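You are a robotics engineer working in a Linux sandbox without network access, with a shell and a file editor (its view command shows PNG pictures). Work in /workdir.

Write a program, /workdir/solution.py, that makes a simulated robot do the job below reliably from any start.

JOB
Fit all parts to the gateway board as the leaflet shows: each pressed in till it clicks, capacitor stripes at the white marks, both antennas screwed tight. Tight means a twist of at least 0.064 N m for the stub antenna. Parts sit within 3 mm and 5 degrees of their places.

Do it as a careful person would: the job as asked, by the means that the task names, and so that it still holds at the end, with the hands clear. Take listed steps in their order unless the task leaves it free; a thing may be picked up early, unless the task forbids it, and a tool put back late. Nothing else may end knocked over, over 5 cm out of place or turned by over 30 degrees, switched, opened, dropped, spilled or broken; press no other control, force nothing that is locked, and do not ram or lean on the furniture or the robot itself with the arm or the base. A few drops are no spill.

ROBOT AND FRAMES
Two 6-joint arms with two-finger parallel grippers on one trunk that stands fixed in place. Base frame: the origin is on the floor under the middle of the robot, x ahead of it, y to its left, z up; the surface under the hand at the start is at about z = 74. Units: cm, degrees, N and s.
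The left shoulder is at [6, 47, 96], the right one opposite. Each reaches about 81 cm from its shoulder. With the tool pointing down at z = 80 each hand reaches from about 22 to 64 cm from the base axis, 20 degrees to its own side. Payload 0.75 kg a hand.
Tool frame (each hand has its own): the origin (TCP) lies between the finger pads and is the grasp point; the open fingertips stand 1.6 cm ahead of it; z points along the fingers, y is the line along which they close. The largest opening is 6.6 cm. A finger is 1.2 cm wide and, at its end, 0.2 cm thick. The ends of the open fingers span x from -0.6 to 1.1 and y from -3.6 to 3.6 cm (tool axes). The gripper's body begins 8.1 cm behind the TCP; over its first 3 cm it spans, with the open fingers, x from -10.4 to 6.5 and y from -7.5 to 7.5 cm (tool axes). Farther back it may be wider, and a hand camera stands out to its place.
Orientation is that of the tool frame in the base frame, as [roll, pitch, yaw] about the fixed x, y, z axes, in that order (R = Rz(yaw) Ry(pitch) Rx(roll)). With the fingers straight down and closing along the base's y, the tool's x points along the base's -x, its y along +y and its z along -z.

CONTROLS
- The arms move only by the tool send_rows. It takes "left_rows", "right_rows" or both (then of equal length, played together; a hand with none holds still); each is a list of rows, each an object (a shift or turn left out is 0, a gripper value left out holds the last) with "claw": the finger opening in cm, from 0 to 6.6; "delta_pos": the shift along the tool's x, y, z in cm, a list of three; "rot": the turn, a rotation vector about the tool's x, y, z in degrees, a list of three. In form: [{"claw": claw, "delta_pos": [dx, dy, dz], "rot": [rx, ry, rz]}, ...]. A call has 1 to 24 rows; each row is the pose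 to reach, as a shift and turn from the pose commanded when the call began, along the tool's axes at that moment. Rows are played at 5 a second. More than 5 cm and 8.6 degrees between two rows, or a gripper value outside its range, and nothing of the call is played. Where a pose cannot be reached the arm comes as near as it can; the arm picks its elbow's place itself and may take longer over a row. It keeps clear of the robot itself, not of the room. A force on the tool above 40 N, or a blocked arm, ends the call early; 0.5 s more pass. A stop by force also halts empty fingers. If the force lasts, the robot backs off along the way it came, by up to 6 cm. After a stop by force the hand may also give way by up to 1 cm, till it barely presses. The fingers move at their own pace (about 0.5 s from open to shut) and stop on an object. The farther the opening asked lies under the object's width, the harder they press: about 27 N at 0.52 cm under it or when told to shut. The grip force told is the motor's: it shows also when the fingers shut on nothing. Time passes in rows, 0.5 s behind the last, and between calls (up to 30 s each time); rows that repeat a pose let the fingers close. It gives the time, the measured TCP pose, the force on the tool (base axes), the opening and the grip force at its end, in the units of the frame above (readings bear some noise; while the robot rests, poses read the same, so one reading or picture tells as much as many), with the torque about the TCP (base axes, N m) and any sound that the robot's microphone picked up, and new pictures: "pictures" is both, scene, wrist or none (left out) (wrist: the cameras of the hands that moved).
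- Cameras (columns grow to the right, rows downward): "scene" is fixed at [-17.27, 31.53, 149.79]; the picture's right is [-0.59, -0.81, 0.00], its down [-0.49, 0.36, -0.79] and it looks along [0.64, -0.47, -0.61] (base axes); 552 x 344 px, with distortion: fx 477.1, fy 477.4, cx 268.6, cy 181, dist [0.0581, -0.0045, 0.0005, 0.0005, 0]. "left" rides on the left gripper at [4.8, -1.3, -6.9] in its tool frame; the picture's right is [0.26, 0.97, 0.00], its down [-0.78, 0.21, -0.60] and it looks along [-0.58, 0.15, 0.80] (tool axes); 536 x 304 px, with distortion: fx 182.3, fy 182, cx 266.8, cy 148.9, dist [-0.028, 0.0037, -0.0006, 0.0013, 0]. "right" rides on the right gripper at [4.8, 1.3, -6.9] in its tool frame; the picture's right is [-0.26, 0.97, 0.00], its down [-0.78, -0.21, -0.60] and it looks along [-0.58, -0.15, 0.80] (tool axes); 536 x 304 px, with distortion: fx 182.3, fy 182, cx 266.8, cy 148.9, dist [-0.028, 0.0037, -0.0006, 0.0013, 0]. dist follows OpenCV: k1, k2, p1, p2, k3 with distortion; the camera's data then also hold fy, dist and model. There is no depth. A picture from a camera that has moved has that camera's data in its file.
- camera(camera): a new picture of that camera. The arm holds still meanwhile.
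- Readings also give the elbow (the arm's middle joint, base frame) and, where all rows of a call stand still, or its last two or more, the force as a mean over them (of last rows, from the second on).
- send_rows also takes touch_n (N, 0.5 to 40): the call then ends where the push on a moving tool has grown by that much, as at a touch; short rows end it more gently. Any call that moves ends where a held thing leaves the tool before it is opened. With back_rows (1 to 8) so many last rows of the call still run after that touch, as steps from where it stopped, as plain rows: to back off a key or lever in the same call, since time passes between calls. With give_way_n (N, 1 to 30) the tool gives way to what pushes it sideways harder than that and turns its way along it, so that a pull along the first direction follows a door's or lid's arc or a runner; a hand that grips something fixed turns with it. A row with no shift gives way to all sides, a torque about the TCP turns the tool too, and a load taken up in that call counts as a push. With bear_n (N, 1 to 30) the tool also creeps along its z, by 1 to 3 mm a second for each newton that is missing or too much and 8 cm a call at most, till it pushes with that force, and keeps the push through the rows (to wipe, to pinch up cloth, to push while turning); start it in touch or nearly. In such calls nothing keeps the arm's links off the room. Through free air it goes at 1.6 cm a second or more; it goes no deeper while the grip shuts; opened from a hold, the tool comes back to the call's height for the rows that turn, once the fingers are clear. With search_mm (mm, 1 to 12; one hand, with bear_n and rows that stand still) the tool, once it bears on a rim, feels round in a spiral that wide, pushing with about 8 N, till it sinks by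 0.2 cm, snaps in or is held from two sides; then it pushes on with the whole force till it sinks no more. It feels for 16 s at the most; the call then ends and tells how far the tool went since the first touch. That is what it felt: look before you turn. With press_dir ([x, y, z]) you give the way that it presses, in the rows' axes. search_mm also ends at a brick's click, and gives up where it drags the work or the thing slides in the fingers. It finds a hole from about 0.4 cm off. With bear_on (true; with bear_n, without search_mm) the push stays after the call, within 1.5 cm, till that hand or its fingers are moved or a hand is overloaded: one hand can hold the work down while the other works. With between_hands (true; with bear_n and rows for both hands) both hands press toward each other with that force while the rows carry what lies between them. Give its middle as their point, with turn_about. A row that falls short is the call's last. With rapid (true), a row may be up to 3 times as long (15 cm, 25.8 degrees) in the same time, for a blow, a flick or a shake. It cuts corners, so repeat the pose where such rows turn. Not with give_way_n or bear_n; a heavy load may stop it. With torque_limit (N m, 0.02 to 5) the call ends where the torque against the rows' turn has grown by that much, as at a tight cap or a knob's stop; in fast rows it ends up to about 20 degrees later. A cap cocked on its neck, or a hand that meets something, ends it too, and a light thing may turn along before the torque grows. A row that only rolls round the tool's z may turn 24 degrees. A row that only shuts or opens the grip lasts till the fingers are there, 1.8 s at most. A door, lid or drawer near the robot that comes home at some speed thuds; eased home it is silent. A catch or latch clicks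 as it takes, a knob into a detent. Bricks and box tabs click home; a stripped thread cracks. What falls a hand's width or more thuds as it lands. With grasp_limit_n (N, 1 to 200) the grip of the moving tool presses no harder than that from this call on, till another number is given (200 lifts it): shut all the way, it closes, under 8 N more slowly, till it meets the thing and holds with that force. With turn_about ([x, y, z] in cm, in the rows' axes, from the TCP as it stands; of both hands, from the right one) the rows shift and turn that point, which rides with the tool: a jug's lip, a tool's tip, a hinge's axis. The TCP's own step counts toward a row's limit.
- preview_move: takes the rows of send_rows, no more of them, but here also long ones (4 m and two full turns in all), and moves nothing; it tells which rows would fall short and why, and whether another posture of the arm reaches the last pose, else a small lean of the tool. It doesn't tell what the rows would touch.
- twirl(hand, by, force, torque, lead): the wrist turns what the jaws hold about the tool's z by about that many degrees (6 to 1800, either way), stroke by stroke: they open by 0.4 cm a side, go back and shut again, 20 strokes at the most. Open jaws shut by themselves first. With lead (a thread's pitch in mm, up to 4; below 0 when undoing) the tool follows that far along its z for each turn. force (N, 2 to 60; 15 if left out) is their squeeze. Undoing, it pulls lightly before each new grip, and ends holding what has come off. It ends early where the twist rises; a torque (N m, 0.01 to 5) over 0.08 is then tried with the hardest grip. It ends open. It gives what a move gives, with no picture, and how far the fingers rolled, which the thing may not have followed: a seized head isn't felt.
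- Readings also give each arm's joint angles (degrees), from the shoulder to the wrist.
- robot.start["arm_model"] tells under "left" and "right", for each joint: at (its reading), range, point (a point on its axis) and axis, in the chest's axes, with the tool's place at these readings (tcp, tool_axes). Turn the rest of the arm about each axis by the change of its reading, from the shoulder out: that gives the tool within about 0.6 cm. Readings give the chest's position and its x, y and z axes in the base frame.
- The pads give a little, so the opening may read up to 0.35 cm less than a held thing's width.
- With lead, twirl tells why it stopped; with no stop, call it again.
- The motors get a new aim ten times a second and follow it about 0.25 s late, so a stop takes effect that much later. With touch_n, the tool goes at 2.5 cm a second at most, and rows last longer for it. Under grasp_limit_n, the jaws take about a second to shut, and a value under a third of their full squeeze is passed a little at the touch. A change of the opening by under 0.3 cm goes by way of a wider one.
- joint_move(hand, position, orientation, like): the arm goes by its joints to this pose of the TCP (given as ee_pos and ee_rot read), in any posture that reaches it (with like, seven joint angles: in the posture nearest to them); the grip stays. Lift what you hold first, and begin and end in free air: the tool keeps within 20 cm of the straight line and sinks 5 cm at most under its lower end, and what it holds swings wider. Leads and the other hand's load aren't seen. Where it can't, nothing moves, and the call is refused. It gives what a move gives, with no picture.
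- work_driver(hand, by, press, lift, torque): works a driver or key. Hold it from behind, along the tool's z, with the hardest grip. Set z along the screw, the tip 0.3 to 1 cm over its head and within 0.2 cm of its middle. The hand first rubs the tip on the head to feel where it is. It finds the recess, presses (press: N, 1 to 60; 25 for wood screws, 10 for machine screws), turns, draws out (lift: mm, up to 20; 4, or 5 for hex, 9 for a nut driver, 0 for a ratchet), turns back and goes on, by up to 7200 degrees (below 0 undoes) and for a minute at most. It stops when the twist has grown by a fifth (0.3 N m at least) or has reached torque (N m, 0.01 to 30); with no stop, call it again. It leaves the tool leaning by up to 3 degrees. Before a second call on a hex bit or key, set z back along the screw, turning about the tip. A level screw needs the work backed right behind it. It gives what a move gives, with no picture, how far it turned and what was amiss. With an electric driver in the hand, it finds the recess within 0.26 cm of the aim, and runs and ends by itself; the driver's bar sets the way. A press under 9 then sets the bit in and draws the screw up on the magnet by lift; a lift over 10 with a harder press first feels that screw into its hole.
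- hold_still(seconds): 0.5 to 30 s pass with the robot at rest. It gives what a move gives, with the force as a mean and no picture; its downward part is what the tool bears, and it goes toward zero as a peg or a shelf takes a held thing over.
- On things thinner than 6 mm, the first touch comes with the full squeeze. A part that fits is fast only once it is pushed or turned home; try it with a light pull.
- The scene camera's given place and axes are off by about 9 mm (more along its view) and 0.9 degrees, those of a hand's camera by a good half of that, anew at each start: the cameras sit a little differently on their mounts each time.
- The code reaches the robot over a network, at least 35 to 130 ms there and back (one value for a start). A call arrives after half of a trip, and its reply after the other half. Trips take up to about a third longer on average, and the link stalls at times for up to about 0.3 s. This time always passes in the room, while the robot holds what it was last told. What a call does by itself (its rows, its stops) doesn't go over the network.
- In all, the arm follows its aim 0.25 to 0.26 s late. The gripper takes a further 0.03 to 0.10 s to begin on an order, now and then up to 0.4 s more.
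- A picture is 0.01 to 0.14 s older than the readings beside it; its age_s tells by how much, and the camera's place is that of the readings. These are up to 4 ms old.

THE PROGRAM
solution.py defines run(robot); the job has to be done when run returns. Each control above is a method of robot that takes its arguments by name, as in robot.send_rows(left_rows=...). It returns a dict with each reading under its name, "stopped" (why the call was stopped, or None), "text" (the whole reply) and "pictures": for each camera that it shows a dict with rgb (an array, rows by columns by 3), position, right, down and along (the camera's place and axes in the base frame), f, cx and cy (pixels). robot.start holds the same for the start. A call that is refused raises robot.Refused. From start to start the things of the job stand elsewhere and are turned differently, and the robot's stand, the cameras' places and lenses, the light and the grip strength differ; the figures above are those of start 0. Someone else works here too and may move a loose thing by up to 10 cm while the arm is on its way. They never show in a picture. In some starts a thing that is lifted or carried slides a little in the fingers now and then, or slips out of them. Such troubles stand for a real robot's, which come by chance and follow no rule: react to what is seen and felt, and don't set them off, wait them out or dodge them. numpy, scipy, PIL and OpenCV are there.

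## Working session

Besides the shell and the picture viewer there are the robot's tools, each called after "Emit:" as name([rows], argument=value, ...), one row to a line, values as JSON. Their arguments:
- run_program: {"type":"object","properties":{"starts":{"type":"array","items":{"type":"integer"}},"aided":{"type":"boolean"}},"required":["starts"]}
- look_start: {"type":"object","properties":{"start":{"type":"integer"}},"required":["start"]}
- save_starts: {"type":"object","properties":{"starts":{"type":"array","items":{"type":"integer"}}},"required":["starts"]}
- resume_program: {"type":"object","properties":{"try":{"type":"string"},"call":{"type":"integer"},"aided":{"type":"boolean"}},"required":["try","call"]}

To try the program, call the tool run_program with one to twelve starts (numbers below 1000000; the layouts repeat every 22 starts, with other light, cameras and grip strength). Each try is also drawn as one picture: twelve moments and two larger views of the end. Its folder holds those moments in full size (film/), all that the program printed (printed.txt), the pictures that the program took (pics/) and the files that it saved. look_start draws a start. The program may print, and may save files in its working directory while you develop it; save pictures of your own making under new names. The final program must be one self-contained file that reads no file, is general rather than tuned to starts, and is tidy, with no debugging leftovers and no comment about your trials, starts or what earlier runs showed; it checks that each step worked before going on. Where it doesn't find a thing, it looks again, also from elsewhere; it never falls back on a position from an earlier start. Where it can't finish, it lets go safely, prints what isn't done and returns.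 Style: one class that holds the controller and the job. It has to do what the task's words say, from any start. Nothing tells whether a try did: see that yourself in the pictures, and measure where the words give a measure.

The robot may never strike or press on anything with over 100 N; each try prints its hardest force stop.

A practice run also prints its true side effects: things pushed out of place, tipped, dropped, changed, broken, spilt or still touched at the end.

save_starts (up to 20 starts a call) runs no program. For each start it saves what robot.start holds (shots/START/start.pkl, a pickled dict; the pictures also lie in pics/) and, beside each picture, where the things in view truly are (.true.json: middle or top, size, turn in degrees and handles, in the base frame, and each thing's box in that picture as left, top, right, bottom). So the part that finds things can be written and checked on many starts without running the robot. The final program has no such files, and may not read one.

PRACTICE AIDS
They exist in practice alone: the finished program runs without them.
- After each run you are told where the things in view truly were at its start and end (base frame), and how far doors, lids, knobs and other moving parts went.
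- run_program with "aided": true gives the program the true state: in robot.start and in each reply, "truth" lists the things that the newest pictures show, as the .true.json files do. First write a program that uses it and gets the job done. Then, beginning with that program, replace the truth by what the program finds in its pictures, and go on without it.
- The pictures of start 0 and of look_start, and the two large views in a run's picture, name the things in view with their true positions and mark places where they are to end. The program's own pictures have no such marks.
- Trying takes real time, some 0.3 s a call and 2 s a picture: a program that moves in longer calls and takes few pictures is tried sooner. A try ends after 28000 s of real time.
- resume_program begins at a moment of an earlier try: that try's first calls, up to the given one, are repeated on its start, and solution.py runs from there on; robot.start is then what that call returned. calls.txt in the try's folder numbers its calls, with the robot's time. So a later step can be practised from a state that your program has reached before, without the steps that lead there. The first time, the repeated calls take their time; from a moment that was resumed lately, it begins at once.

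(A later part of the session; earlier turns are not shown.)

```bash
cd /workdir; ls; wc -l src/*.py; cat build.sh; cat src/a_geo.py src/b_model.py
```

```text
__pycache__
build.sh
dev
mont.py
pics
runs
shots
solution.py
src
src_v1
start0
up.py
v
   183 src/a_geo.py
   277 src/b_model.py
   171 src/b_parts.py
   203 src/c_see.py
   328 src/d_fit.py
    75 src/e_plan.py
   263 src/m_motion.py
   173 src/n_calibrate.py
   102 src/o_find.py
    87 src/p_plan.py
   157 src/q_handle.py
    51 src/r_screw.py
    87 src/s_job.py
  2157 total
#!/bin/bash
# build.sh [dev scripts...]: with scripts, a development build; without, the final program
cd /workdir
if [ $# -gt 0 ]; then cat src/[a-y]_*.py dev/dbg.py "$@" > solution.py; else cat src/[a-z]_*.py > solution.py; fi
python -m py_compile solution.py && wc -l solution.py
"""Fits all parts to the gateway board in the order of the leaflet. Units: cm, degrees, N, s."""
import contextlib
import itertools
import re
from types import SimpleNamespace as Record

import cv2
import numpy as np
from scipy.spatial import ConvexHull
from scipy.spatial.transform import Rotation

Trouble = RuntimeError

# ---------------------------------------------------------------- geometry

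HANDS = ("left", "right")
EX, EY, EZ = np.eye(3)
DOWN = np.diag([-1.0, 1.0, -1.0])


CROSS = np.cross(np.eye(3), np.eye(3)[:, None]).reshape(3, 9)


def turn(vector):
    """Rotation matrices of rotation vectors in degrees."""
    v = np.radians(vector)
    angle = np.sqrt((v * v).sum(-1) + 1e-20)[..., None, None]
    k = (v @ CROSS).reshape(v.shape[:-1] + (3, 3)) / angle
    return np.eye(3) + np.sin(angle) * k + (1 - np.cos(angle)) * (k @ k)


def about(axis, degrees):
    return turn(np.asarray(degrees, float)[..., None] * axis)


def turn_vector(matrix):
    return Rotation.from_matrix(matrix.reshape(-1, 3, 3)).as_rotvec(degrees=True).reshape(matrix.shape[:-1])


def angle_of(matrix):
    return np.degrees(np.arccos(np.clip((np.trace(matrix, axis1=-2, axis2=-1) - 1) / 2, -1, 1)))


def unit(v):
    return v / np.maximum(np.linalg.norm(v, axis=-1, keepdims=True), 1e-9)


def slant(directions):
    """By how many degrees directions lean from straight down."""
    return np.degrees(np.arccos(np.clip(-directions[..., 2], -1, 1)))


def pose(position=(0, 0, 0), rotation=np.eye(3)):
    """Homogeneous transforms; the leading axes of the arguments broadcast."""
    position, rotation = np.asarray(position, float), np.asarray(rotation, float)
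    t = np.zeros(np.broadcast_shapes(position.shape[:-1], rotation.shape[:-2]) + (4, 4))
    t[..., :3, :3], t[..., :3, 3], t[..., 3, 3] = rotation, position, 1
    return t


def inverse(t):
    back = np.swapaxes(t[..., :3, :3], -1, -2)
    return pose(-(back @ t[..., :3, 3:])[..., 0], back)


def apply(t, points):
    return np.asarray(points, float) @ np.swapaxes(t[..., :3, :3], -1, -2) + (
        t[:3, 3] if t.ndim == 2 else t[..., None, :3, 3])


def nudged(t, step):
    """The pose shifted by step[:3] and turned about its own origin by step[3:], in the outer axes."""
    step = np.asarray(step, float)
    return pose(t[..., :3, 3] + step[..., :3], turn(step[..., 3:]) @ t[..., :3, :3])


def shifted(t, shift):
    return pose(t[..., :3, 3] + shift, t[..., :3, :3])


def difference(a, b):
    """The step that nudges pose b onto pose a."""
    return np.concatenate([a[..., :3, 3] - b[..., :3, 3], turn_vector(a[..., :3, :3] @ b[..., :3, :3].swapaxes(-1, -2))], -1)


def along_lines(lines, spacing):
    """Points spread over line segments, and the segments' directions there."""
    points, directions = [], []
    for a, b in np.asarray(lines, float):
        n = max(1, round(np.linalg.norm(b - a) / spacing))
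        points.append(a + np.outer((np.arange(n) + 0.5) / n, b - a))
        directions.append(np.tile(unit(b - a), (n, 1)))
    return np.concatenate(points), np.concatenate(directions)


def best_of(score, spread, rounds, count, rng):
    """Cross-entropy search about zero for the parameters with the highest score."""
    mean, cov = np.zeros(len(spread)), np.diag(np.square(spread))
    best, top = mean, -np.inf
    for _ in range(rounds):
        trial = mean + rng.standard_normal((count, len(spread))) @ np.linalg.cholesky(cov).T
        trial[0] = best
        value = score(trial)
        elite = trial[np.argsort(-value)[:max(8, count // 10)]]
        best, top = elite[0], value.max()
        cov = 0.3 * cov + 0.7 * (elite - mean).T @ (elite - mean) / len(elite)
        mean = elite.mean(0)
    return best, top


def least_errors(errors, x, rounds=6):
    """Gauss-Newton fit; errors takes a stack of parameter sets, and large errors count less in later rounds."""
    for i in range(rounds):
        values = errors(x + 1e-4 * np.eye(len(x) + 1, len(x), -1))
        slopes = (values[1:] - values[0]) / 1e-4
        weighted = slopes / np.sqrt(1 + (i > 1) * (values[0] / 2) ** 2)
        x = x - np.linalg.solve(weighted @ slopes.T, weighted @ values[0])
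    return x, values[0]


# ---------------------------------------------------------------- cameras

def project(lens, points):
    """Pixels of points given in the camera's frame."""
    fx, fy, cx, cy, k1, k2, p1, p2, k3 = lens
    depth = np.maximum(points[..., 2], 0.3)
    x, y = np.clip(points[..., 0] / depth, -3, 3), np.clip(points[..., 1] / depth, -3, 3)
    r2 = x * x + y * y
    gain = 1 + r2 * (k1 + r2 * (k2 + r2 * k3))
    return np.stack([fx * (x * gain + 2 * p1 * x * y + p2 * (r2 + 2 * x * x)) + cx,
                     fy * (y * gain + p1 * (r2 + 2 * y * y) + 2 * p2 * x * y) + cy], -1)


def sight_lines(lens, pixels):
    """Directions in the camera's frame that these pixels look along."""
    matrix = np.array([[lens[0], 0, lens[2]], [0, lens[1], lens[3]], [0, 0, 1]])
    flat = cv2.undistortPoints(np.asarray(pixels, float).reshape(-1, 1, 2), matrix, np.array(lens[4:]))
    return np.c_[flat[:, 0], np.ones(len(flat))]


def lens_of(picture):
    return (picture["f"], picture.get("fy", picture["f"]), picture["cx"], picture["cy"],
            *picture.get("dist", (0.0,) * 5))


def sample(image, pixels):
    """The image's values at fractional pixels."""
    flat = np.asarray(pixels, np.float32).reshape(-1, 2)
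    grid = np.resize(flat, (len(flat) // 1024 + 1, 1024, 2))
    values = cv2.remap(image, grid, None, cv2.INTER_LINEAR, borderMode=cv2.BORDER_REPLICATE)
    return values.reshape(-1, *image.shape[2:])[:len(flat)].reshape(pixels.shape[:-1] + image.shape[2:])


def in_picture(image, pixels, margin=3):
    return ((pixels > margin) & (pixels < np.array(image.shape[1::-1]) - 1 - margin)).all(-1)


def line_normals(lens, points, directions):
    """Pixels of points on lines (camera frame) and the lines' normals in the picture."""
    pixels = project(lens, points)
    ahead = unit(project(lens, points + 0.01 * directions) - pixels)
    return pixels, np.stack([ahead[..., 1], -ahead[..., 0]], -1)


def peak(response, offsets):
    """Where each row of the response is highest, to a fraction of a step, and how high."""
    i = np.clip(response.argmax(1), 1, len(offsets) - 2)
    a, b, c = (response[np.arange(len(i)), i + k] for k in (-1, 0, 1))
    inside = (b >= a) & (b >= c)
    fraction = np.clip(0.5 * (a - c) / np.minimum(a - 2 * b + c, -1e-6), -0.5, 0.5)
    return offsets[i] + fraction * (offsets[1] - offsets[0]), np.where(inside, b, 0)


def across(image, pixels, normals, offsets):
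    return sample(image, pixels[:, None] + offsets[:, None] * normals[:, None])


def find_steps(image, pixels, normals, reach):
    """Offsets along the normals of the strongest rise of a one-channel image, and its size."""
    offsets = np.arange(-reach, reach + 0.01, 0.5)
    rise = across(image, pixels, normals, offsets + 1.0) - across(image, pixels, normals, offsets - 1.0)
    return peak(rise, offsets)

# ---------------------------------------------------------------- convex solids

def solid(vertices, material=None):
    """A convex body: its corners, face planes and edges with the two faces that meet there."""
    vertices = np.asarray(vertices, float)
    hull = ConvexHull(vertices)
    same = np.abs(hull.equations[:, None] - hull.equations).max(2) < 1e-6
    first, face = np.unique(same.argmax(1), return_inverse=True)
    edges = [(*np.delete(corners, k), face[i], face[j])
             for i, corners in enumerate(hull.simplices)
             for k, j in enumerate(hull.neighbors[i]) if face[i] < face[j]]
    edges = np.array(edges)
    return Record(vertices=vertices[hull.vertices], planes=hull.equations[first], lines=vertices[edges[:, :2]],
                  sides=edges[:, 2:], triangles=vertices[hull.simplices], material=material)


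def block(x, y, z, material=None):
    """A box; a single number stands for a length centred on zero."""
    x, y, z = ((-s / 2, s / 2) if np.isscalar(s) else s for s in (x, y, z))
    return solid([(a, b, c) for a in x for b in y for c in z], material)


def rod(diameter, z, material=None, at=(0, 0), sides=20):
    """An upright cylinder, or a cone if two diameters are given."""
    a = np.arange(sides) * 2 * np.pi / sides
    return solid([(at[0] + d / 2 * np.cos(t), at[1] + d / 2 * np.sin(t), h)
                  for d, h in zip(np.broadcast_to(diameter, 2), z) for t in a], material)


def entry(body, origin, rays):
    """After how many ray lengths each ray enters the body; infinite where it misses."""
    slope = rays @ body.planes[:, :3].T
    height = body.planes[:, :3] @ origin + body.planes[:, 3]
    reach = -height / np.where(np.abs(slope) < 1e-9, 1e-9, slope)
    inward = slope < -1e-9
    enter = np.where(inward, reach, 0).max(-1)
    return np.where(enter < np.where(inward, np.inf, reach).min(-1), enter, np.inf)


def nearest_entry(bodies, origin, rays):
    """As entry, for the first of several bodies, each given with its pose."""
    nearest = np.full(rays.shape[:-1], np.inf)
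    for body, place in bodies:
        back = inverse(place)
        nearest = np.minimum(nearest, entry(body, apply(back, origin), rays @ back[:3, :3].T))
    return nearest


def outline(body, eye):
    """Which of the body's edges form its outline as seen from this point."""
    facing = body.planes[:, :3] @ eye + body.planes[:, 3] > 0
    return facing[body.sides[:, 0]] != facing[body.sides[:, 1]]


# ---------------------------------------------------------------- the robot

UPPER_ARM, FOREARM, HAND_LENGTH = 30.587, 30.0, 19.975
SHOULDER = {"left": np.array([6.0, 47.0, 96.0]), "right": np.array([6.0, -47.0, 96.0])}
TOOL_AXES = np.array([[0, 0, 1.0], [0, 1, 0], [-1, 0, 0]])
JOINT_LOW = np.array([-170, -165, 14, -168, -98, -168])
JOINT_HIGH = np.array([170, -8, 155, 168, 120, 168])
JOINT_ZERO = np.array([0, 78.78, 11.2, 0, 0, 0])
JOINT_SIGN = {"left": np.array([-1, 1, 1, -1, 1, -1]), "right": np.ones(6)}
MIRROR = np.diag([1.0, -1.0, 1.0])
CAMERA_AXES = turn([-25.68, -33.365, 100.8])
MOUNT = {"right": pose([4.8, 1.27, -6.95], CAMERA_AXES),
         "left": pose([4.8, -1.27, -6.95], MIRROR @ CAMERA_AXES @ np.diag([-1.0, 1, 1]))}
JOINT_STIFFNESS = np.array([200, 230, 200, 100, 110, 30])  # N m per radian
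JOINT_LEVERS = np.array([1, 1, 1, 0.3, 0.4, 0.2])  # roughly, cm at the tool per degree
OPEN = 6.6
PARKED = np.array([0.0, -100.0, 115.0, 0.0, 75.0, 0.0])
TUCKING = np.array([0, 1, 1, 0, 0, 0])
TABLE_HEIGHT = 74.0
# How uncertain an arm is at the start: joint offsets, shift and turn of its base and of its camera.
CALIBRATION_SPREAD = (0.1, 0.4, 0.4, 3.0, 2.0, 3.0, 0.5, 0.5, 0.3, 0.35, 0.35, 0.8) + (0.55,) * 3 + (0.45,) * 3
# How far each joint trails its command: constant, by the weight it bears, by its direction of travel.
LAG_PRIOR = np.array([[0, 0, -0.2], [-0.1, 1.35, -0.7], [-0.2, 0.8, -0.4], [0, 0.3, -0.12], [0, 0.15, -0.1], [0, 0, -0.3]])

# The finger on the tool's +y side, with y counted from its gripping face.
FINGER_EDGES = np.array([[[0.85, 0.236, 1.48], [1.499, 1.634, -1.76]],
                         [[-2.411, 0.632, -4.75], [-0.253, 0.033, 1.17]],
                         [[0.055, 0.0, 1.52], [0.686, 0.01, 1.55]]])
FINGER_SHAPE = (
    [(-0.1, 0, 1.55), (0.8, 0, 1.58), (0.84, 0.2, 1.58), (-0.1, 0.2, 1.55)]
    + [(x, y, -3.5) for x in (-1.96, 1.85) for y in (0.5, 2.39)],
    [(x, y, z) for x, z in ((1.85, -3.5), (2.7, -4.7), (2.95, -5.5), (2.7, -6.3), (1.8, -8.1), (-2.2, -8.1),
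                            (-2.96, -6.3), (-1.96, -3.5)) for y in (0.15 - z / 10, 2.6)])
FINGERS = [(solid(np.array(shape) * [1, side, 1]), side) for side in (1, -1) for shape in FINGER_SHAPE]
BRACKET = solid([(x, y, z) for x, z in ((-2, -11.5), (-6.3, -11.5), (-10.4, -9.6), (-11.3, -12), (-2, -14))
                 for y in (-2.3, 2.3)])
RAIL = block(4.4, 15.0, (-11.5, -8.1))
PLINTH = block((-20, 18.5), 160, (0, 85))
# Where in the tool's frame the hand camera has a free sight, between the open fingers.
SIGHT = {"right": unit(np.array([-0.42, -0.11, 1])), "left": unit(np.array([-0.42, 0.11, 1]))}
# Tool orientations to choose from: a lean in any direction, and any spin about the tool's own axis.
ATTITUDES = np.array([about(EZ, heading) @ about(EY, lean) @ about(EZ, spin - heading) @ DOWN
                      for lean in (0, 12, 24, 36, 48) for heading in range(0, 360 if lean else 1, 30)
                      for spin in range(0, 360, 30)])


def skin(body, spacing):
    """Points spread over a body's surface, its corners among them."""
    points = [body.vertices, along_lines(body.lines, spacing / 2)[0]]
    for a, b, c in body.triangles:
        n = int(2 * max(np.linalg.norm(b - a), np.linalg.norm(c - a)) / spacing) + 1
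        s, t = np.mgrid[0:n + 1, 0:n + 1].reshape(2, -1) / n
        points.append((a + np.outer(s, b - a) + np.outer(t, c - a))[s + t <= 1])
    points = np.concatenate(points)
    first = np.unique(np.floor(points / spacing), axis=0, return_index=True)[1]
    return points[np.union1d(first, np.arange(len(body.vertices)))]


def finger_skin():
    fine = skin(FINGERS[0][0], 0.35)
    coarse = np.r_[skin(FINGERS[0][0], 0.8), skin(FINGERS[1][0], 1.3)]
    return np.r_[fine[fine[:, 2] > 0], coarse[coarse[:, 2] <= 0]]


FINGER_SKIN = finger_skin()
BODY_SKIN = np.r_[skin(BRACKET, 1.8), skin(RAIL, 1.8)]
CAMERA_SKIN = skin(block(1.8, 1.8, (-1.9, 0)), 1.0)


def hand_skin(mount, width):
    """Points on the hand in the tool's frame, and the room that each should keep beyond the fingertips' own."""
    finger = FINGER_SKIN + width / 2 * EY
    points = np.r_[finger, finger @ MIRROR, BODY_SKIN, apply(mount, CAMERA_SKIN)]
    return points, np.clip(0.07 * (0.5 - points[:, 2]), 0, 0.6)


def placed(body, place):
    """A body at a pose, as an obstacle: its face planes and its bounding box."""
    normals, corners = body.planes[:, :3] @ place[:3, :3].T, apply(place, body.vertices)
    return Record(normals=normals.astype(np.float32), low=corners.min(0), high=corners.max(0),
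                  heights=(body.planes[:, 3] - normals @ place[:3, 3]).astype(np.float32), body=body, place=place)


def clearance(tools, points, margins, obstacles, limit=2.0):
    """For each tool pose, the least distance (up to the limit) of the points from the table and the obstacles."""
    tools = tools.astype(np.float32)
    spots = tools[:, :3, :3] @ points.T.astype(np.float32) + tools[:, :3, 3:]
    room = np.minimum((spots[:, 2] - TABLE_HEIGHT - margins).min(1), limit)
    reach = limit + margins.max()
    low, high = spots.min(2) - reach, spots.max(2) + reach
    for obstacle in obstacles:
        close = np.nonzero((low < obstacle.high).all(1) & (high > obstacle.low).all(1))[0]
        if len(close):
            mine = spots[close]
            near = ((mine > (obstacle.low - reach).astype(np.float32)[:, None])
                    & (mine < (obstacle.high + reach).astype(np.float32)[:, None])).all(1)
            owner, index = np.nonzero(near)
            distance = (obstacle.normals @ mine[owner, :, index].T + obstacle.heights[:, None]).max(0)
            np.minimum.at(room, close[owner], distance - margins[index])
    return room


def forward(hand, q):
    """The tool's pose at these joint angles."""
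    upper = about(EZ, q[..., 0]) @ about(EY, q[..., 1])
    fore = upper @ about(EY, q[..., 2])
    wrist = fore @ about(EX, q[..., 3]) @ about(EY, q[..., 4]) @ about(EX, q[..., 5])
    tip = SHOULDER[hand] + UPPER_ARM * upper[..., 0] + FOREARM * fore[..., 0] + HAND_LENGTH * wrist[..., 0]
    return pose(tip, wrist @ TOOL_AXES)


def base_pose(hand, step):
    """The transform that shifts a whole arm and turns it about its shoulder."""
    return nudged(pose(SHOULDER[hand]), step) @ pose(-SHOULDER[hand])


def wrapped(degrees):
    return (degrees + 180) % 360 - 180


def postures(hand, tool):
    """The two sets of joint angles (wrist bent down, wrist bent up) for a tool pose; NaN beyond reach."""
    wrist = tool[..., :3, 3] - HAND_LENGTH * tool[..., :3, 2] - SHOULDER[hand]
    cosine = ((wrist ** 2).sum(-1) - UPPER_ARM ** 2 - FOREARM ** 2) / (2 * UPPER_ARM * FOREARM)
    elbow = np.arccos(np.where(np.abs(cosine) <= 1, cosine, np.nan))
    lift = (-np.arctan2(wrist[..., 2], np.hypot(wrist[..., 0], wrist[..., 1]))
            - np.arctan2(FOREARM * np.sin(elbow), UPPER_ARM + FOREARM * cosine))
    swing = np.arctan2(wrist[..., 1], wrist[..., 0])
    fore = about(EZ, np.degrees(swing)) @ about(EY, np.degrees(lift + elbow))
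    m = np.swapaxes(fore, -1, -2) @ tool[..., :3, :3] @ TOOL_AXES.T
    q = np.degrees(np.stack([swing, lift, elbow, np.arctan2(m[..., 1, 0], -m[..., 2, 0]),
                             np.arccos(np.clip(m[..., 0, 0], -1, 1)), np.arctan2(m[..., 0, 1], m[..., 0, 2])], -1))
    return np.stack([q, wrapped(q * [1, 1, 1, 1, -1, 1] + [0, 0, 0, 180, 0, 180])], -2)


def joints_near(hand, tool, like):
    """The joint angles for a tool pose that continue the given ones."""
    both = like + wrapped(postures(hand, tool) - like)
    return both[np.argmin(np.abs(both - like).sum(1))]


def joint_room(q):
    """How many degrees the joints keep from their ends and from a straight wrist; negative if unusable."""
    room = np.minimum(np.minimum(q - JOINT_LOW, JOINT_HIGH - q).min(-1), np.abs(q[..., 4]) - 10)
    return np.nan_to_num(room, nan=-90)


def lag_terms(q, direction):
    """Per joint: 1, a measure of the weight's lever on it, and its direction of travel."""
    lift, slope = np.radians([q[1], q[1] + q[2]])
    hand = forward("right", q * [0, 1, 1, 1, 1, 1])[:3, 2]
    fore = np.cos(slope) + 0.3 * hand[0]
    roll = np.radians(q[3])
    lever = [0, 0.65 * np.cos(lift) + 0.55 * fore, fore, -hand[1] * np.cos(slope),
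             hand[0] * np.cos(roll) + hand[1] * np.sin(roll) * np.sin(slope), 0]
    return np.stack([np.ones(6), lever, direction], 1)


def fingers_at(tool, width):
    return [(body, tool @ pose(side * width / 2 * EY)) for body, side in FINGERS]


# ---------------------------------------------------------------- the station
# Its frame: origin in the middle of the board's surface, x away from the robot, y to the left.

TABLE_LEVEL, TRAY_LEVEL = -2.6, -2.12
BOARD = block(17.0, 28.0, (-0.16, 0))
CARRIER = [block(18.4, 29.4, (TABLE_LEVEL, -0.02)), block(19.0, 32.0, (TABLE_LEVEL, -2.0))]
TRAYS = [block((-7.62, 10.62), y, (TABLE_LEVEL, TRAY_LEVEL)) for y in ((18.1, 44.9), (-44.9, -18.1))]
# The trays' pockets: middle, extent in x and y, height.
POCKETS = [block((x - a / 2, x + a / 2), (y - b / 2, y + b / 2), (TRAY_LEVEL, TRAY_LEVEL + h)) for x, y, a, b, h in (
    (7.5, -21.3, 2.4, 1.0, 0.75), (7.5, -28.1, 2.2, 1.1, 0.65), (1.5, -21.3, 1.6, 3.0, 1.0),
    (1.5, -34.9, 1.75, 4.5, 1.0), (1.5, -41.7, 1.1, 3.75, 0.85), (-4.5, -21.3, 2.2, 1.1, 0.65),
    (-4.5, -41.7, 2.5, 1.9, 0.85), (7.5, 28.1, 1.75, 3.8, 1.0), (1.5, 28.1, 1.1, 3.75, 0.85),
    (1.5, 21.3, 2.5, 1.9, 0.85), (-4.5, 28.1, 2.4, 1.0, 0.75), (-4.5, 41.7, 2.5, 1.9, 0.85))]
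WALLS = [block((46, 60), 200, (TABLE_LEVEL, 90)), block(200, (-80, -64), (TABLE_LEVEL, 90))]
# The leaflet's easel, in a frame at the middle of its foot.
LEAFLET = solid([(x, y, z) for x, z in ((0, 0), (15.4, 25.2), (22, 0)) for y in (-21.05, 21.05)])
LEAFLET_MARGIN = solid([(x, y, z) for x, z in ((-0.3, 0), (15, 25.2), (23, 0)) for y in (-22.5, 22.5)])
# Printed frames round the sockets: x from, x to, y from, y to.
PRINTED_FRAMES = (
    (5.256, 6.631, 11.203, 12.593), (4.226, 7.243, 4.048, 7.869), (4.317, 7.133, -0.625, 2.212),
    (4.411, 7.040, -7.672, -2.636), (5.229, 6.607, -12.594, -11.190), (-1.719, 1.739, 10.570, 13.063),
    (-1.720, 1.738, 7.194, 9.685), (-1.374, 1.377, 1.494, 6.052), (-1.376, 1.374, -3.870, 0.686),
    (-1.086, 1.075, -8.625, -4.854), (-1.085, 1.072, -13.191, -9.401), (-6.796, -4.625, 10.096, 12.946),
    (-6.801, -4.624, 5.646, 9.262), (-6.795, -4.625, 0.511, 4.864), (-6.696, -4.338, -2.183, -0.990),
    (-6.698, -4.349, -4.736, -3.568), (-6.851, -4.198, -7.935, -5.941), (-6.850, -4.201, -10.496, -8.518),
    (-6.853, -4.197, -13.079, -11.090))
# Sockets: middle, extent in x and y, height.
SOCKETS = {
    "SH1": ((5.75, 5.97), (2.45, 3.2), 0.6), "SH2": ((5.75, 0.79), (2.27, 2.27), 0.6),
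    "SH3": ((5.75, -5.16), (2.06, 4.41), 0.6), "U1": ((0, 3.8), (0.6, 4.0), 1.0), "U2": ((0, -1.6), (0.6, 4.0), 1.0),
    "F1": ((-5.57, -1.6), (2.15, 0.8), 0.85), "F2": ((-5.57, -4.2), (2.15, 0.8), 0.85),
    "J1": ((-5.79, 11.6), (1.32, 2.57), 1.0), "J2": ((-5.79, 7.5), (1.32, 3.34), 1.0),
    "J3": ((-5.79, 2.7), (1.32, 4.1), 1.0), "K1": ((-5.57, -7.0), (2.35, 1.55), 1.0),
    "K2": ((-5.57, -9.6), (2.35, 1.55), 1.0), "K3": ((-5.57, -12.2), (2.35, 1.55), 1.0),
    "C1": ((0, 11.9), (1.4, 0.4), 0.05), "C2": ((0, 8.5), (1.4, 0.4), 0.05),
    "M1": ((0, -6.8), (0.85, 3.5), 0.9), "M2": ((0, -11.37), (0.85, 3.5), 0.9),
    "ANT1": ((5.93, 11.9), (1.0, 1.0), 1.2), "ANT2": ((5.93, -11.9), (1.0, 1.0), 1.2)}
FIXTURES = [block((x - a / 2, x + a / 2), (y - b / 2, y + b / 2), (0, h)) for (x, y), (a, b), h in SOCKETS.values()]


def frame_lines(x0, x1, y0, y1):
    corners = np.array([(x0, y0, 0), (x1, y0, 0), (x1, y1, 0), (x0, y1, 0)])
    return np.stack([corners, np.roll(corners, -1, 0)], 1)


PRINT_POINTS = along_lines(np.concatenate([frame_lines(*f) for f in PRINTED_FRAMES]), 0.4)
RIM_POINTS = along_lines(frame_lines(-8.5, 8.5, -14, 14), 0.6)


def grid(xs, ys, z):
    return np.array([(x, y, z) for x in xs for y in ys], float)


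def tray_rims(eye):
    """Points on the trays' top edges that stand out against the mat from this point, and their directions."""
    lines = []
    for tray in TRAYS:
        (x0, y0, _), (x1, y1, _) = tray.vertices.min(0), tray.vertices.max(0)
        side_seen = np.array([eye[1] < y0, eye[0] > x1, eye[1] > y1, eye[0] < x0])
        lines.append(frame_lines(x0, x1, y0, y1)[~side_seen] + TRAY_LEVEL * EZ)
    return along_lines(np.concatenate(lines), 1.0)
```

```bash
cd /workdir; cat src/b_parts.py src/e_plan.py
```

```text
# ---------------------------------------------------------------- the parts
# Each part's frame has the station's axes when the part is seated, and its origin at the part's lowest end.

# Clouds of each material's colours in (warmth, tint, lightness): the middle, and the spread's triangular root.
COLOURS = (
    ("mat", (-22, -1, 53), (3.6, 0.4, 2.3, -8.1, -0.3, 16.2)),
    ("mat", (-23, -1, 89), (2.9, 0.0, 1.5, 2.2, -1.6, 15.7)),
    ("mat", (-18, -2, 126), (3.9, 0.0, 1.2, 9.4, -1.4, 10.1)),
    ("tray", (21, 17, 45), (6.9, 2.9, 2.7, -1.7, 5.5, 23.1)),
    ("tray", (19, 16, 92), (3.6, 0.8, 1.8, -8.5, -6.1, 15.0)),
    ("tray", (11, 10, 134), (4.2, 2.4, 1.9, -8.8, -4.7, 9.5)),
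    ("orange", (57, 6, 54), (15.1, -2.4, 3.8, 2.9, -4.1, 20.6)),
    ("orange", (58, -8, 108), (20.2, -4.0, 5.6, -15.5, -8.3, 8.8)),
    ("red", (65, 41, 53), (15.1, 6.4, 2.9, 4.5, -12.9, 21.6)),
    ("blue", (-60, -4, 82), (10.7, 1.0, 4.5, 14.8, -23.7, 13.5)),
    ("navy", (-41, 12, 58), (10.7, 0.5, 3.9, 1.3, -6.4, 28.9)),
    ("green", (-10, -34, 39), (7.2, -0.7, 8.4, -2.5, -15.4, 24.5)),
    ("green", (-3, -32, 108), (4.2, 2.9, 10.7, 5.2, 13.6, 13.0)),
    ("white", (2, 1, 111), (3.0, 0.1, 1.4, -1.7, 0.5, 14.0)),
    ("white", (2, 0, 142), (2.7, 0.3, 1.2, -1.1, -1.8, 12.2)),
    ("black", (-2, 3, -1), (6.1, 1.5, 2.2, -0.3, 5.6, 27.8)),
    ("gold", (32, -11, 73), (11.6, -2.3, 2.9, -3.8, -10.6, 38.8)),
    ("purple", (-12, 38, 58), (8.0, 0.0, 11.0, 0.0, 0.0, 30.0)))
MAT_COLOUR = np.array([0.85, 1.0, 1.12])
PLAIN = list(dict.fromkeys(name for name, _, _ in COLOURS))
# How much a colour speaks for a material, where that is not the usual: for its own colour and against all others.
LIKENESS = {
    "white": dict(navy=-1), "black": dict(green=-0.6), "green": dict(black=-0.2, gold=0.3), "purple": dict(navy=0.3),
    "navy": dict(blue=0.3, black=0, purple=0.3, white=-0.5), "blue": dict(navy=0.3, white=0), "red": dict(white=0, orange=0),
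    "orange": dict(gold=0.3, red=0.3, white=-0.2), "gold": dict(white=0.2, black=0.1, green=0.3, orange=0, mat=-0.4, tray=-0.4),
    "pale": dict(white=1, mat=-0.3, tray=-0.3, navy=-1), "mirror": dict(white=0.2, mat=0, tray=0, navy=-0.7),
    "disc": dict(white=0.8, mat=0.2, tray=0.2, gold=0.5, black=0.2, navy=-1), "fin": dict(black=1, mat=-0.4, tray=-0.4),
    "shade": dict(black=0.4, gold=0.3, orange=0.1, mat=-0.1, tray=-0.1), "print": dict(white=1, black=0.5),
    "hole": dict(green=0.8, gold=1.2, black=1.5), "screw": dict(green=0.8, white=1.5, gold=1, black=1, mat=0.5, tray=0.5),
    "pin": dict(white=1, mat=0, tray=0, navy=0, black=0, green=0)}
MATERIALS = list(dict.fromkeys(PLAIN + list(LIKENESS)))
EVIDENCE = np.array([[LIKENESS.get(material, {}).get(seen, 1 if seen == material else -1 if k < 2 else -0.4)
                      for material in MATERIALS] + [0] for k, seen in enumerate(PLAIN)], np.float32)
# Details that show as small dark (-1) or bright (1) spots, and how much that counts.
SPOTS = {"print": (-1, 1.0), "hole": (-1, 0.7), "screw": (1, 0.7), "pin": (1, 3.0)}


def even_directions(count):
    height, around = 1 - (2 * np.arange(count) + 1) / count, np.arange(count) * np.pi * (3 - np.sqrt(5))
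    return np.c_[np.sqrt(1 - height ** 2)[:, None] * np.c_[np.cos(around), np.sin(around)], height]


DIRECTIONS = even_directions(150)


def first_piece(pieces, origin, rays):
    """The number of the piece that each ray meets first (-1 for none), and after how many ray lengths."""
    depths = np.array([entry(piece, origin, rays) for piece in pieces])
    return np.where(np.isfinite(depths.min(0)), depths.argmin(0), -1), depths.min(0)


def surface_samples(pieces, count):
    """Points over the pieces, with the area that each stands for and the directions it is seen from."""
    rng = np.random.default_rng(0)
    sides = [np.cross(*(piece.triangles[:, i] - piece.triangles[:, 0] for i in (1, 2))) / 2 for piece in pieces]
    areas = [np.linalg.norm(side, axis=1) for side in sides]
    shares = np.array([area.sum() ** 0.75 for area in areas])
    points, normals, materials = [], [], []
    for piece, area, n in zip(pieces, areas, np.ceil(count * shares / shares.sum()).astype(int)):
        corners = piece.triangles[np.searchsorted(np.cumsum(area), (np.arange(n) + 0.5) / n * area.sum())]
        s, t = np.sqrt((np.arange(n) * 0.7549 + rng.random()) % 1), (np.arange(n) * 0.5698 + rng.random()) % 1
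        spots = (np.c_[1 - s, s * (1 - t), s * t][..., None] * corners).sum(1)
        face = (spots @ piece.planes[:, :3].T + piece.planes[:, 3]).argmax(1)
        points.append(spots)
        normals.append(piece.planes[face, :3] * area.sum() / max(n, 1))
        materials += [MATERIALS.index(piece.material)] * n
    points, normals = np.concatenate(points), np.concatenate(normals)
    seen = np.array([first_piece(pieces, 100 * d, points - 100 * d)[1] > 0.9999 for d in DIRECTIONS])
    facing = DIRECTIONS @ unit(normals).T > 0
    kept = (seen & facing).any(0)
    palette, layers = np.unique(np.array(materials)[kept], return_inverse=True)
    return Record(points=points[kept], normals=normals[kept], palette=palette, layers=layers, seen=(seen | ~facing)[:, kept])


def edge_samples(pieces):
    """Points along the pieces' edges, with their directions, the normals of the two faces and the piece's number."""
    rows = []
    for number, piece in enumerate(pieces):
        if np.sort(np.ptp(piece.vertices, axis=0))[1] > 0.2:
            for line, sides in zip(piece.lines, piece.sides):
                if np.linalg.norm(line[1] - line[0]) > 0.14:
                    rows += [(*found, piece.planes[sides, :3], number) for found in zip(*along_lines([line], 0.25))]
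    return Record(**dict(zip(("points", "directions", "normals", "pieces"), map(np.array, zip(*rows)))))


def resting(corners, middle, up):
    """The pose in which a body lies on a level floor with this direction up and its middle over the origin."""
    up = unit(np.array(up, float))
    axis = unit(np.cross(up, EZ)) if abs(up[2]) < 1 else EX
    return pose(-((corners - middle) @ up).min() * EZ, about(axis, slant(-up))) @ pose(-middle)


def model(name, sockets, colour, pieces, bulk, symmetry, ups, seat, cylinder=False):
    """A kind of part: its visible pieces, the plain bodies that enclose it and how often it repeats in a turn."""
    corners = np.concatenate([piece.vertices for piece in pieces])
    return Record(name=name, sockets=sockets, colour=colour, pieces=pieces, bulk=bulk, hull=solid(corners),
                  rests=np.array([resting(corners, bulk[0].vertices.mean(0), up) for up in ups]),
                  height=corners[:, 2].max(), area=np.sort(np.ptp(bulk[0].vertices, axis=0))[::2].prod(),
                  symmetry=about(EZ, np.arange(0, 360, 360 // symmetry)),
                  materials=np.array([MATERIALS.index(piece.material) for piece in pieces] + [-1]),
                  samples=surface_samples(pieces, 260), edges=edge_samples(pieces), seat=np.array(seat),
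                  cylinder=cylinder, grasps=None)


def shield_can(name, socket, x, y):
    pieces = [block(x - 0.02, y - 0.02, (0, 1.19), "mirror"), block(x - 0.02, y - 0.02, (1.19, 1.2), "white")]
    return model(name, [socket], "white", pieces, [block(x, y, (0, 1.2))], 4 if x == y else 2, [EZ, -EZ], (0, 0, 0))


def heat_sink():
    fins = [block(2.58, y, (0.22, 2.0), "black") for y in ((-1.22, -1.12), (1.12, 1.22))] + [block(2.5, 2.24, (0.22, 1.96), "fin")]
    return model("heat sink", ["U1", "U2"], "black", [block(2.58, 4.37, (0, 0.22), "black")] + fins,
                 [block(2.6, 2.46, (0, 2.0)), block(2.6, 4.4, (0, 0.25))], 2, [EZ, EX, -EZ], (0, 0, 0.07))


def fuse(colour, socket):
    pieces = [block(1.78, 0.38, (0.65, 1.72), colour), block(1.88, 0.48, (1.72, 1.88), colour)]
    pieces += [block(x, 0.06, (0, 0.65), "pale") for x in ((-0.72, -0.2), (0.2, 0.72))]
    return model(colour + " fuse", [socket], colour, pieces, [block(1.85, 0.5, (0.65, 1.9)), block(1.44, 0.08, (0, 0.65))], 2, [(0, 1, 0.055)], (0, 0, 0.2))


def terminal_plug(ways, socket):
    bulk = [block((-0.66, 0.69), 0.762 * ways - 0.03, (0.9, 2.49), "green"), block((-0.25, 0.65), 0.762 * ways - 0.2, (0, 0.9), "green")]
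    pieces = list(bulk)
    for y in 0.762 * (np.arange(ways) - (ways - 1) / 2):
        pieces += [block((-0.67, -0.66), (y - 0.22, y + 0.22), (1.28, 1.8), "hole"),
                   rod(0.45, (2.49, 2.5), "screw", (0.1, y), 8)]
    return model("%d-way plug" % ways, [socket], "green", pieces, bulk, 1, [EZ, EX, -EX, EY, -EY, -EZ], (-0.28, 0, 0.08))


def relay():
    pieces = [block(2.3, 1.5, (1.08, 3.35), "orange"), block(2.24, 1.44, (0.82, 1.08), "shade")]
    pieces += [block(x, (y - 0.03, y + 0.03), (0, 0.8), "shade") for x in ((-0.85, -0.3), (0.3, 0.85)) for y in (-0.4, 0.4)]
    return model("relay", ["K1", "K2", "K3"], "orange", pieces, [block(2.4, 1.6, (0.8, 3.4)), block(1.7, 0.88, (0, 0.8))], 2, [EZ, EX, EY, -EZ], (-0.05, 0, 0.18))


def capacitor():
    body = solid(np.r_[rod(2.14, (0.65, 3.52)).vertices, rod(2.04, (0.6, 3.57)).vertices], "navy")
    arc = np.radians(np.linspace(-24, 24, 4))
    stripe = solid([(-r * np.cos(a), r * np.sin(a), z) for a in arc for r in (0.86, 1.09) for z in (0.62, 3.575)], "pale")
    pieces = [body, stripe, rod(1.6, (3.57, 3.58), "disc")] + [rod(0.17, (0, 0.6), "pin", (x, 0), 5) for x in (-0.5, 0.5)]
    return model("capacitor", ["C1", "C2"], "navy", pieces, [rod(2.18, (0.6, 3.6)), block(1.15, 0.15, (0, 0.6))], 1,
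                 [*about(EZ, np.arange(0, 360, 30)) @ EX, -EZ], (0, 0, -0.55), True)


def radio_card(colour, socket, key):
    pieces = [block(1.1, 3.37, (0.7, 3.49), "white"), block(0.95, 3.1, (3.49, 3.5), colour)]
    pieces += [block(0.16, y, (0, 0.7), "gold") for y in ((-1.4, key - 0.25), (key + 0.25, 1.4))]
    pieces += [block((-0.56, -0.55), 1.9, (1.35, 2.0), "print"), block((-0.56, -0.55), 2.3, (2.35, 2.8), "print")]
    return model(colour + " radio card", [socket], "white", pieces, [block(1.16, 3.4, (0.7, 3.5)), block(0.16, 2.8, (0, 0.7))], 1, [-EX, EX, EY, -EY, -EZ], (0, 0, 0.2))


def antenna():
    pieces = [rod((1.15, 1.0), (1.0, 5.7), "black", sides=12), rod(1.4, (0, 1.0), "black", sides=12)]
    bulk = [rod(1.13, (1.3, 3.3), sides=12), pieces[1], rod(1.13, (1.0, 5.8), sides=12)]
    return model("antenna", ["ANT1", "ANT2"], "black", pieces, bulk, 12, [EZ, (1, 0, 0.05)], (0, 0, 0.5), True)


# The leaflet's steps, in order.
STEPS = ([shield_can("medium can", "SH1", 2.9, 3.7), shield_can("small can", "SH2", 2.7, 2.7),
          shield_can("long can", "SH3", 2.5, 4.9)], [heat_sink()], [fuse("red", "F1"), fuse("blue", "F2")],
         [terminal_plug(3, "J1"), terminal_plug(4, "J2"), terminal_plug(5, "J3")], [relay()], [capacitor()],
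         [radio_card("orange", "M1", 0.5), radio_card("purple", "M2", -0.5)], [antenna()])
MODELS = [kind for step in STEPS for kind in step]


# ---------------------------------------------------------------- ways to hold a part

FINGERTIP = np.array([0.37, 0, 1.55])
# Points on a finger's gripping face, counted from the fingertip, and the area that each stands for.
PAD = np.array([(x * (0.48 + 0.25 * back) - 0.08 * back, 0, -back) for back in np.arange(0.05, 1.6, 0.15)
                for x in np.linspace(-0.86, 0.86, 7)])
PAD_AREA = 0.021 * (1 - 0.5 * PAD[:, 2]) * np.exp(PAD[:, 2] / 1.2)
TIP_SKIN = FINGER_SKIN[FINGER_SKIN[:, 2] > -1]
# The point between the pads with which an antenna's nut is turned.
NUT_GRIP = np.array([0.33, 0, 1.15])
STROKE_OPENING = 2.4
STROKE_TURNS = 6
# What it costs to lay a part down and take it up anew, against the cost of an awkward grasp.
REGRASP_TOLL = 7


def grasps_of(kind):
    """The ways to hold a part: each has the tool's axes, a width, and rated places for the tool (part's frame)."""
    if kind.grasps is None:
        kind.grasps = []
        for heading in range(0, 360, 15 if kind.cylinder else 90):
            spin = about(EZ, heading)
            low, high = (pick(kind.bulk[0].vertices @ spin, 0) for pick in (np.min, np.max))
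            middle, half = (low + high) / 2, (high - low) / 2
            half[0] = 0.3 if kind.cylinder else half[0]
            spans = [np.arange(-int(reach / 0.12), int(reach / 0.12) + 1) * 0.12 for reach in half[::2] + 0.6]
            tips = np.array([(u, 0, z) for u in spans[0] for z in spans[1]])
            for lean in range(-180, 180, 15 if kind.cylinder else 10):
                axes = about(EY, lean) @ DOWN
                spots = tips[:, None] + PAD @ axes.T
                weights = np.clip((half[::2] - np.abs(spots[..., ::2])) / 0.1, 0, 1).prod(2) * PAD_AREA
                area = weights.sum(1) + 1e-6
                centre = (weights[..., None] * spots).sum(1) / area[:, None]
                cost = (8 * np.maximum(1 - area / min(0.8, half[0] * 1.6), 0) ** 2 + 0.6 * np.abs(centre[:, 2])
                        + (30 if kind.cylinder else 7) * np.abs(centre[:, 0]) + 5 * np.maximum(np.abs(tips[:, 2]) - half[2] + 0.2, 0))
                good = np.nonzero((area > 0.09) & (cost < 9))[0]
                kind.grasps.append(Record(axes=spin @ axes, width=2 * half[1], cost=cost[good],
                                          places=(middle + tips[good] - axes @ FINGERTIP) @ spin.T))
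    return kind.grasps


def tip_costs(grasp, place, obstacles, floor_gap):
    """For each place of a grasp, how badly the fingertips lack room round a part that has this pose."""
    tools = place @ pose(grasp.places, grasp.axes)
    tips = TIP_SKIN + (grasp.width / 2 + 0.25) * EY
    room = clearance(tools, np.r_[tips, tips @ MIRROR], np.zeros(2 * len(tips)), obstacles, 0.4)
    return np.where(room < floor_gap, np.inf, 12 * (0.4 - room) ** 2 + 2 * (0.4 - room))


def way_in(tool):
    """The direction nearest to straight up in which open fingers slide off what lies between them."""
    return unit(EZ - tool[2, 1] * tool[:3, 1])


def cheapest_route(costs, goals, toll):
    """The carries (hand, grasp, from, to) from placement 0 to a goal; costs holds [hand, placement, grasp]."""
    onward = np.where(goals, 0, np.inf)
    levels = []
    for _ in range(4):
        ends = costs + onward[:, None]
        totals = costs + ends.min(1, keepdims=True)
        levels.append((totals, ends))
        onward = np.where(goals, np.inf, totals.min((0, 2)) + toll)
        onward[0] = np.inf
    best = [totals[:, 0].min() for totals, _ in levels]
    if np.isinf(min(best)):
        return None
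    route, at = [], 0
    for totals, ends in levels[np.argmin(best)::-1]:
        hand, grasp = np.unravel_index(totals[:, at].argmin(), totals[:, at].shape)
        route.append((hand, grasp, at, ends[hand, :, grasp].argmin()))
        at = route[-1][3]
    return route
```

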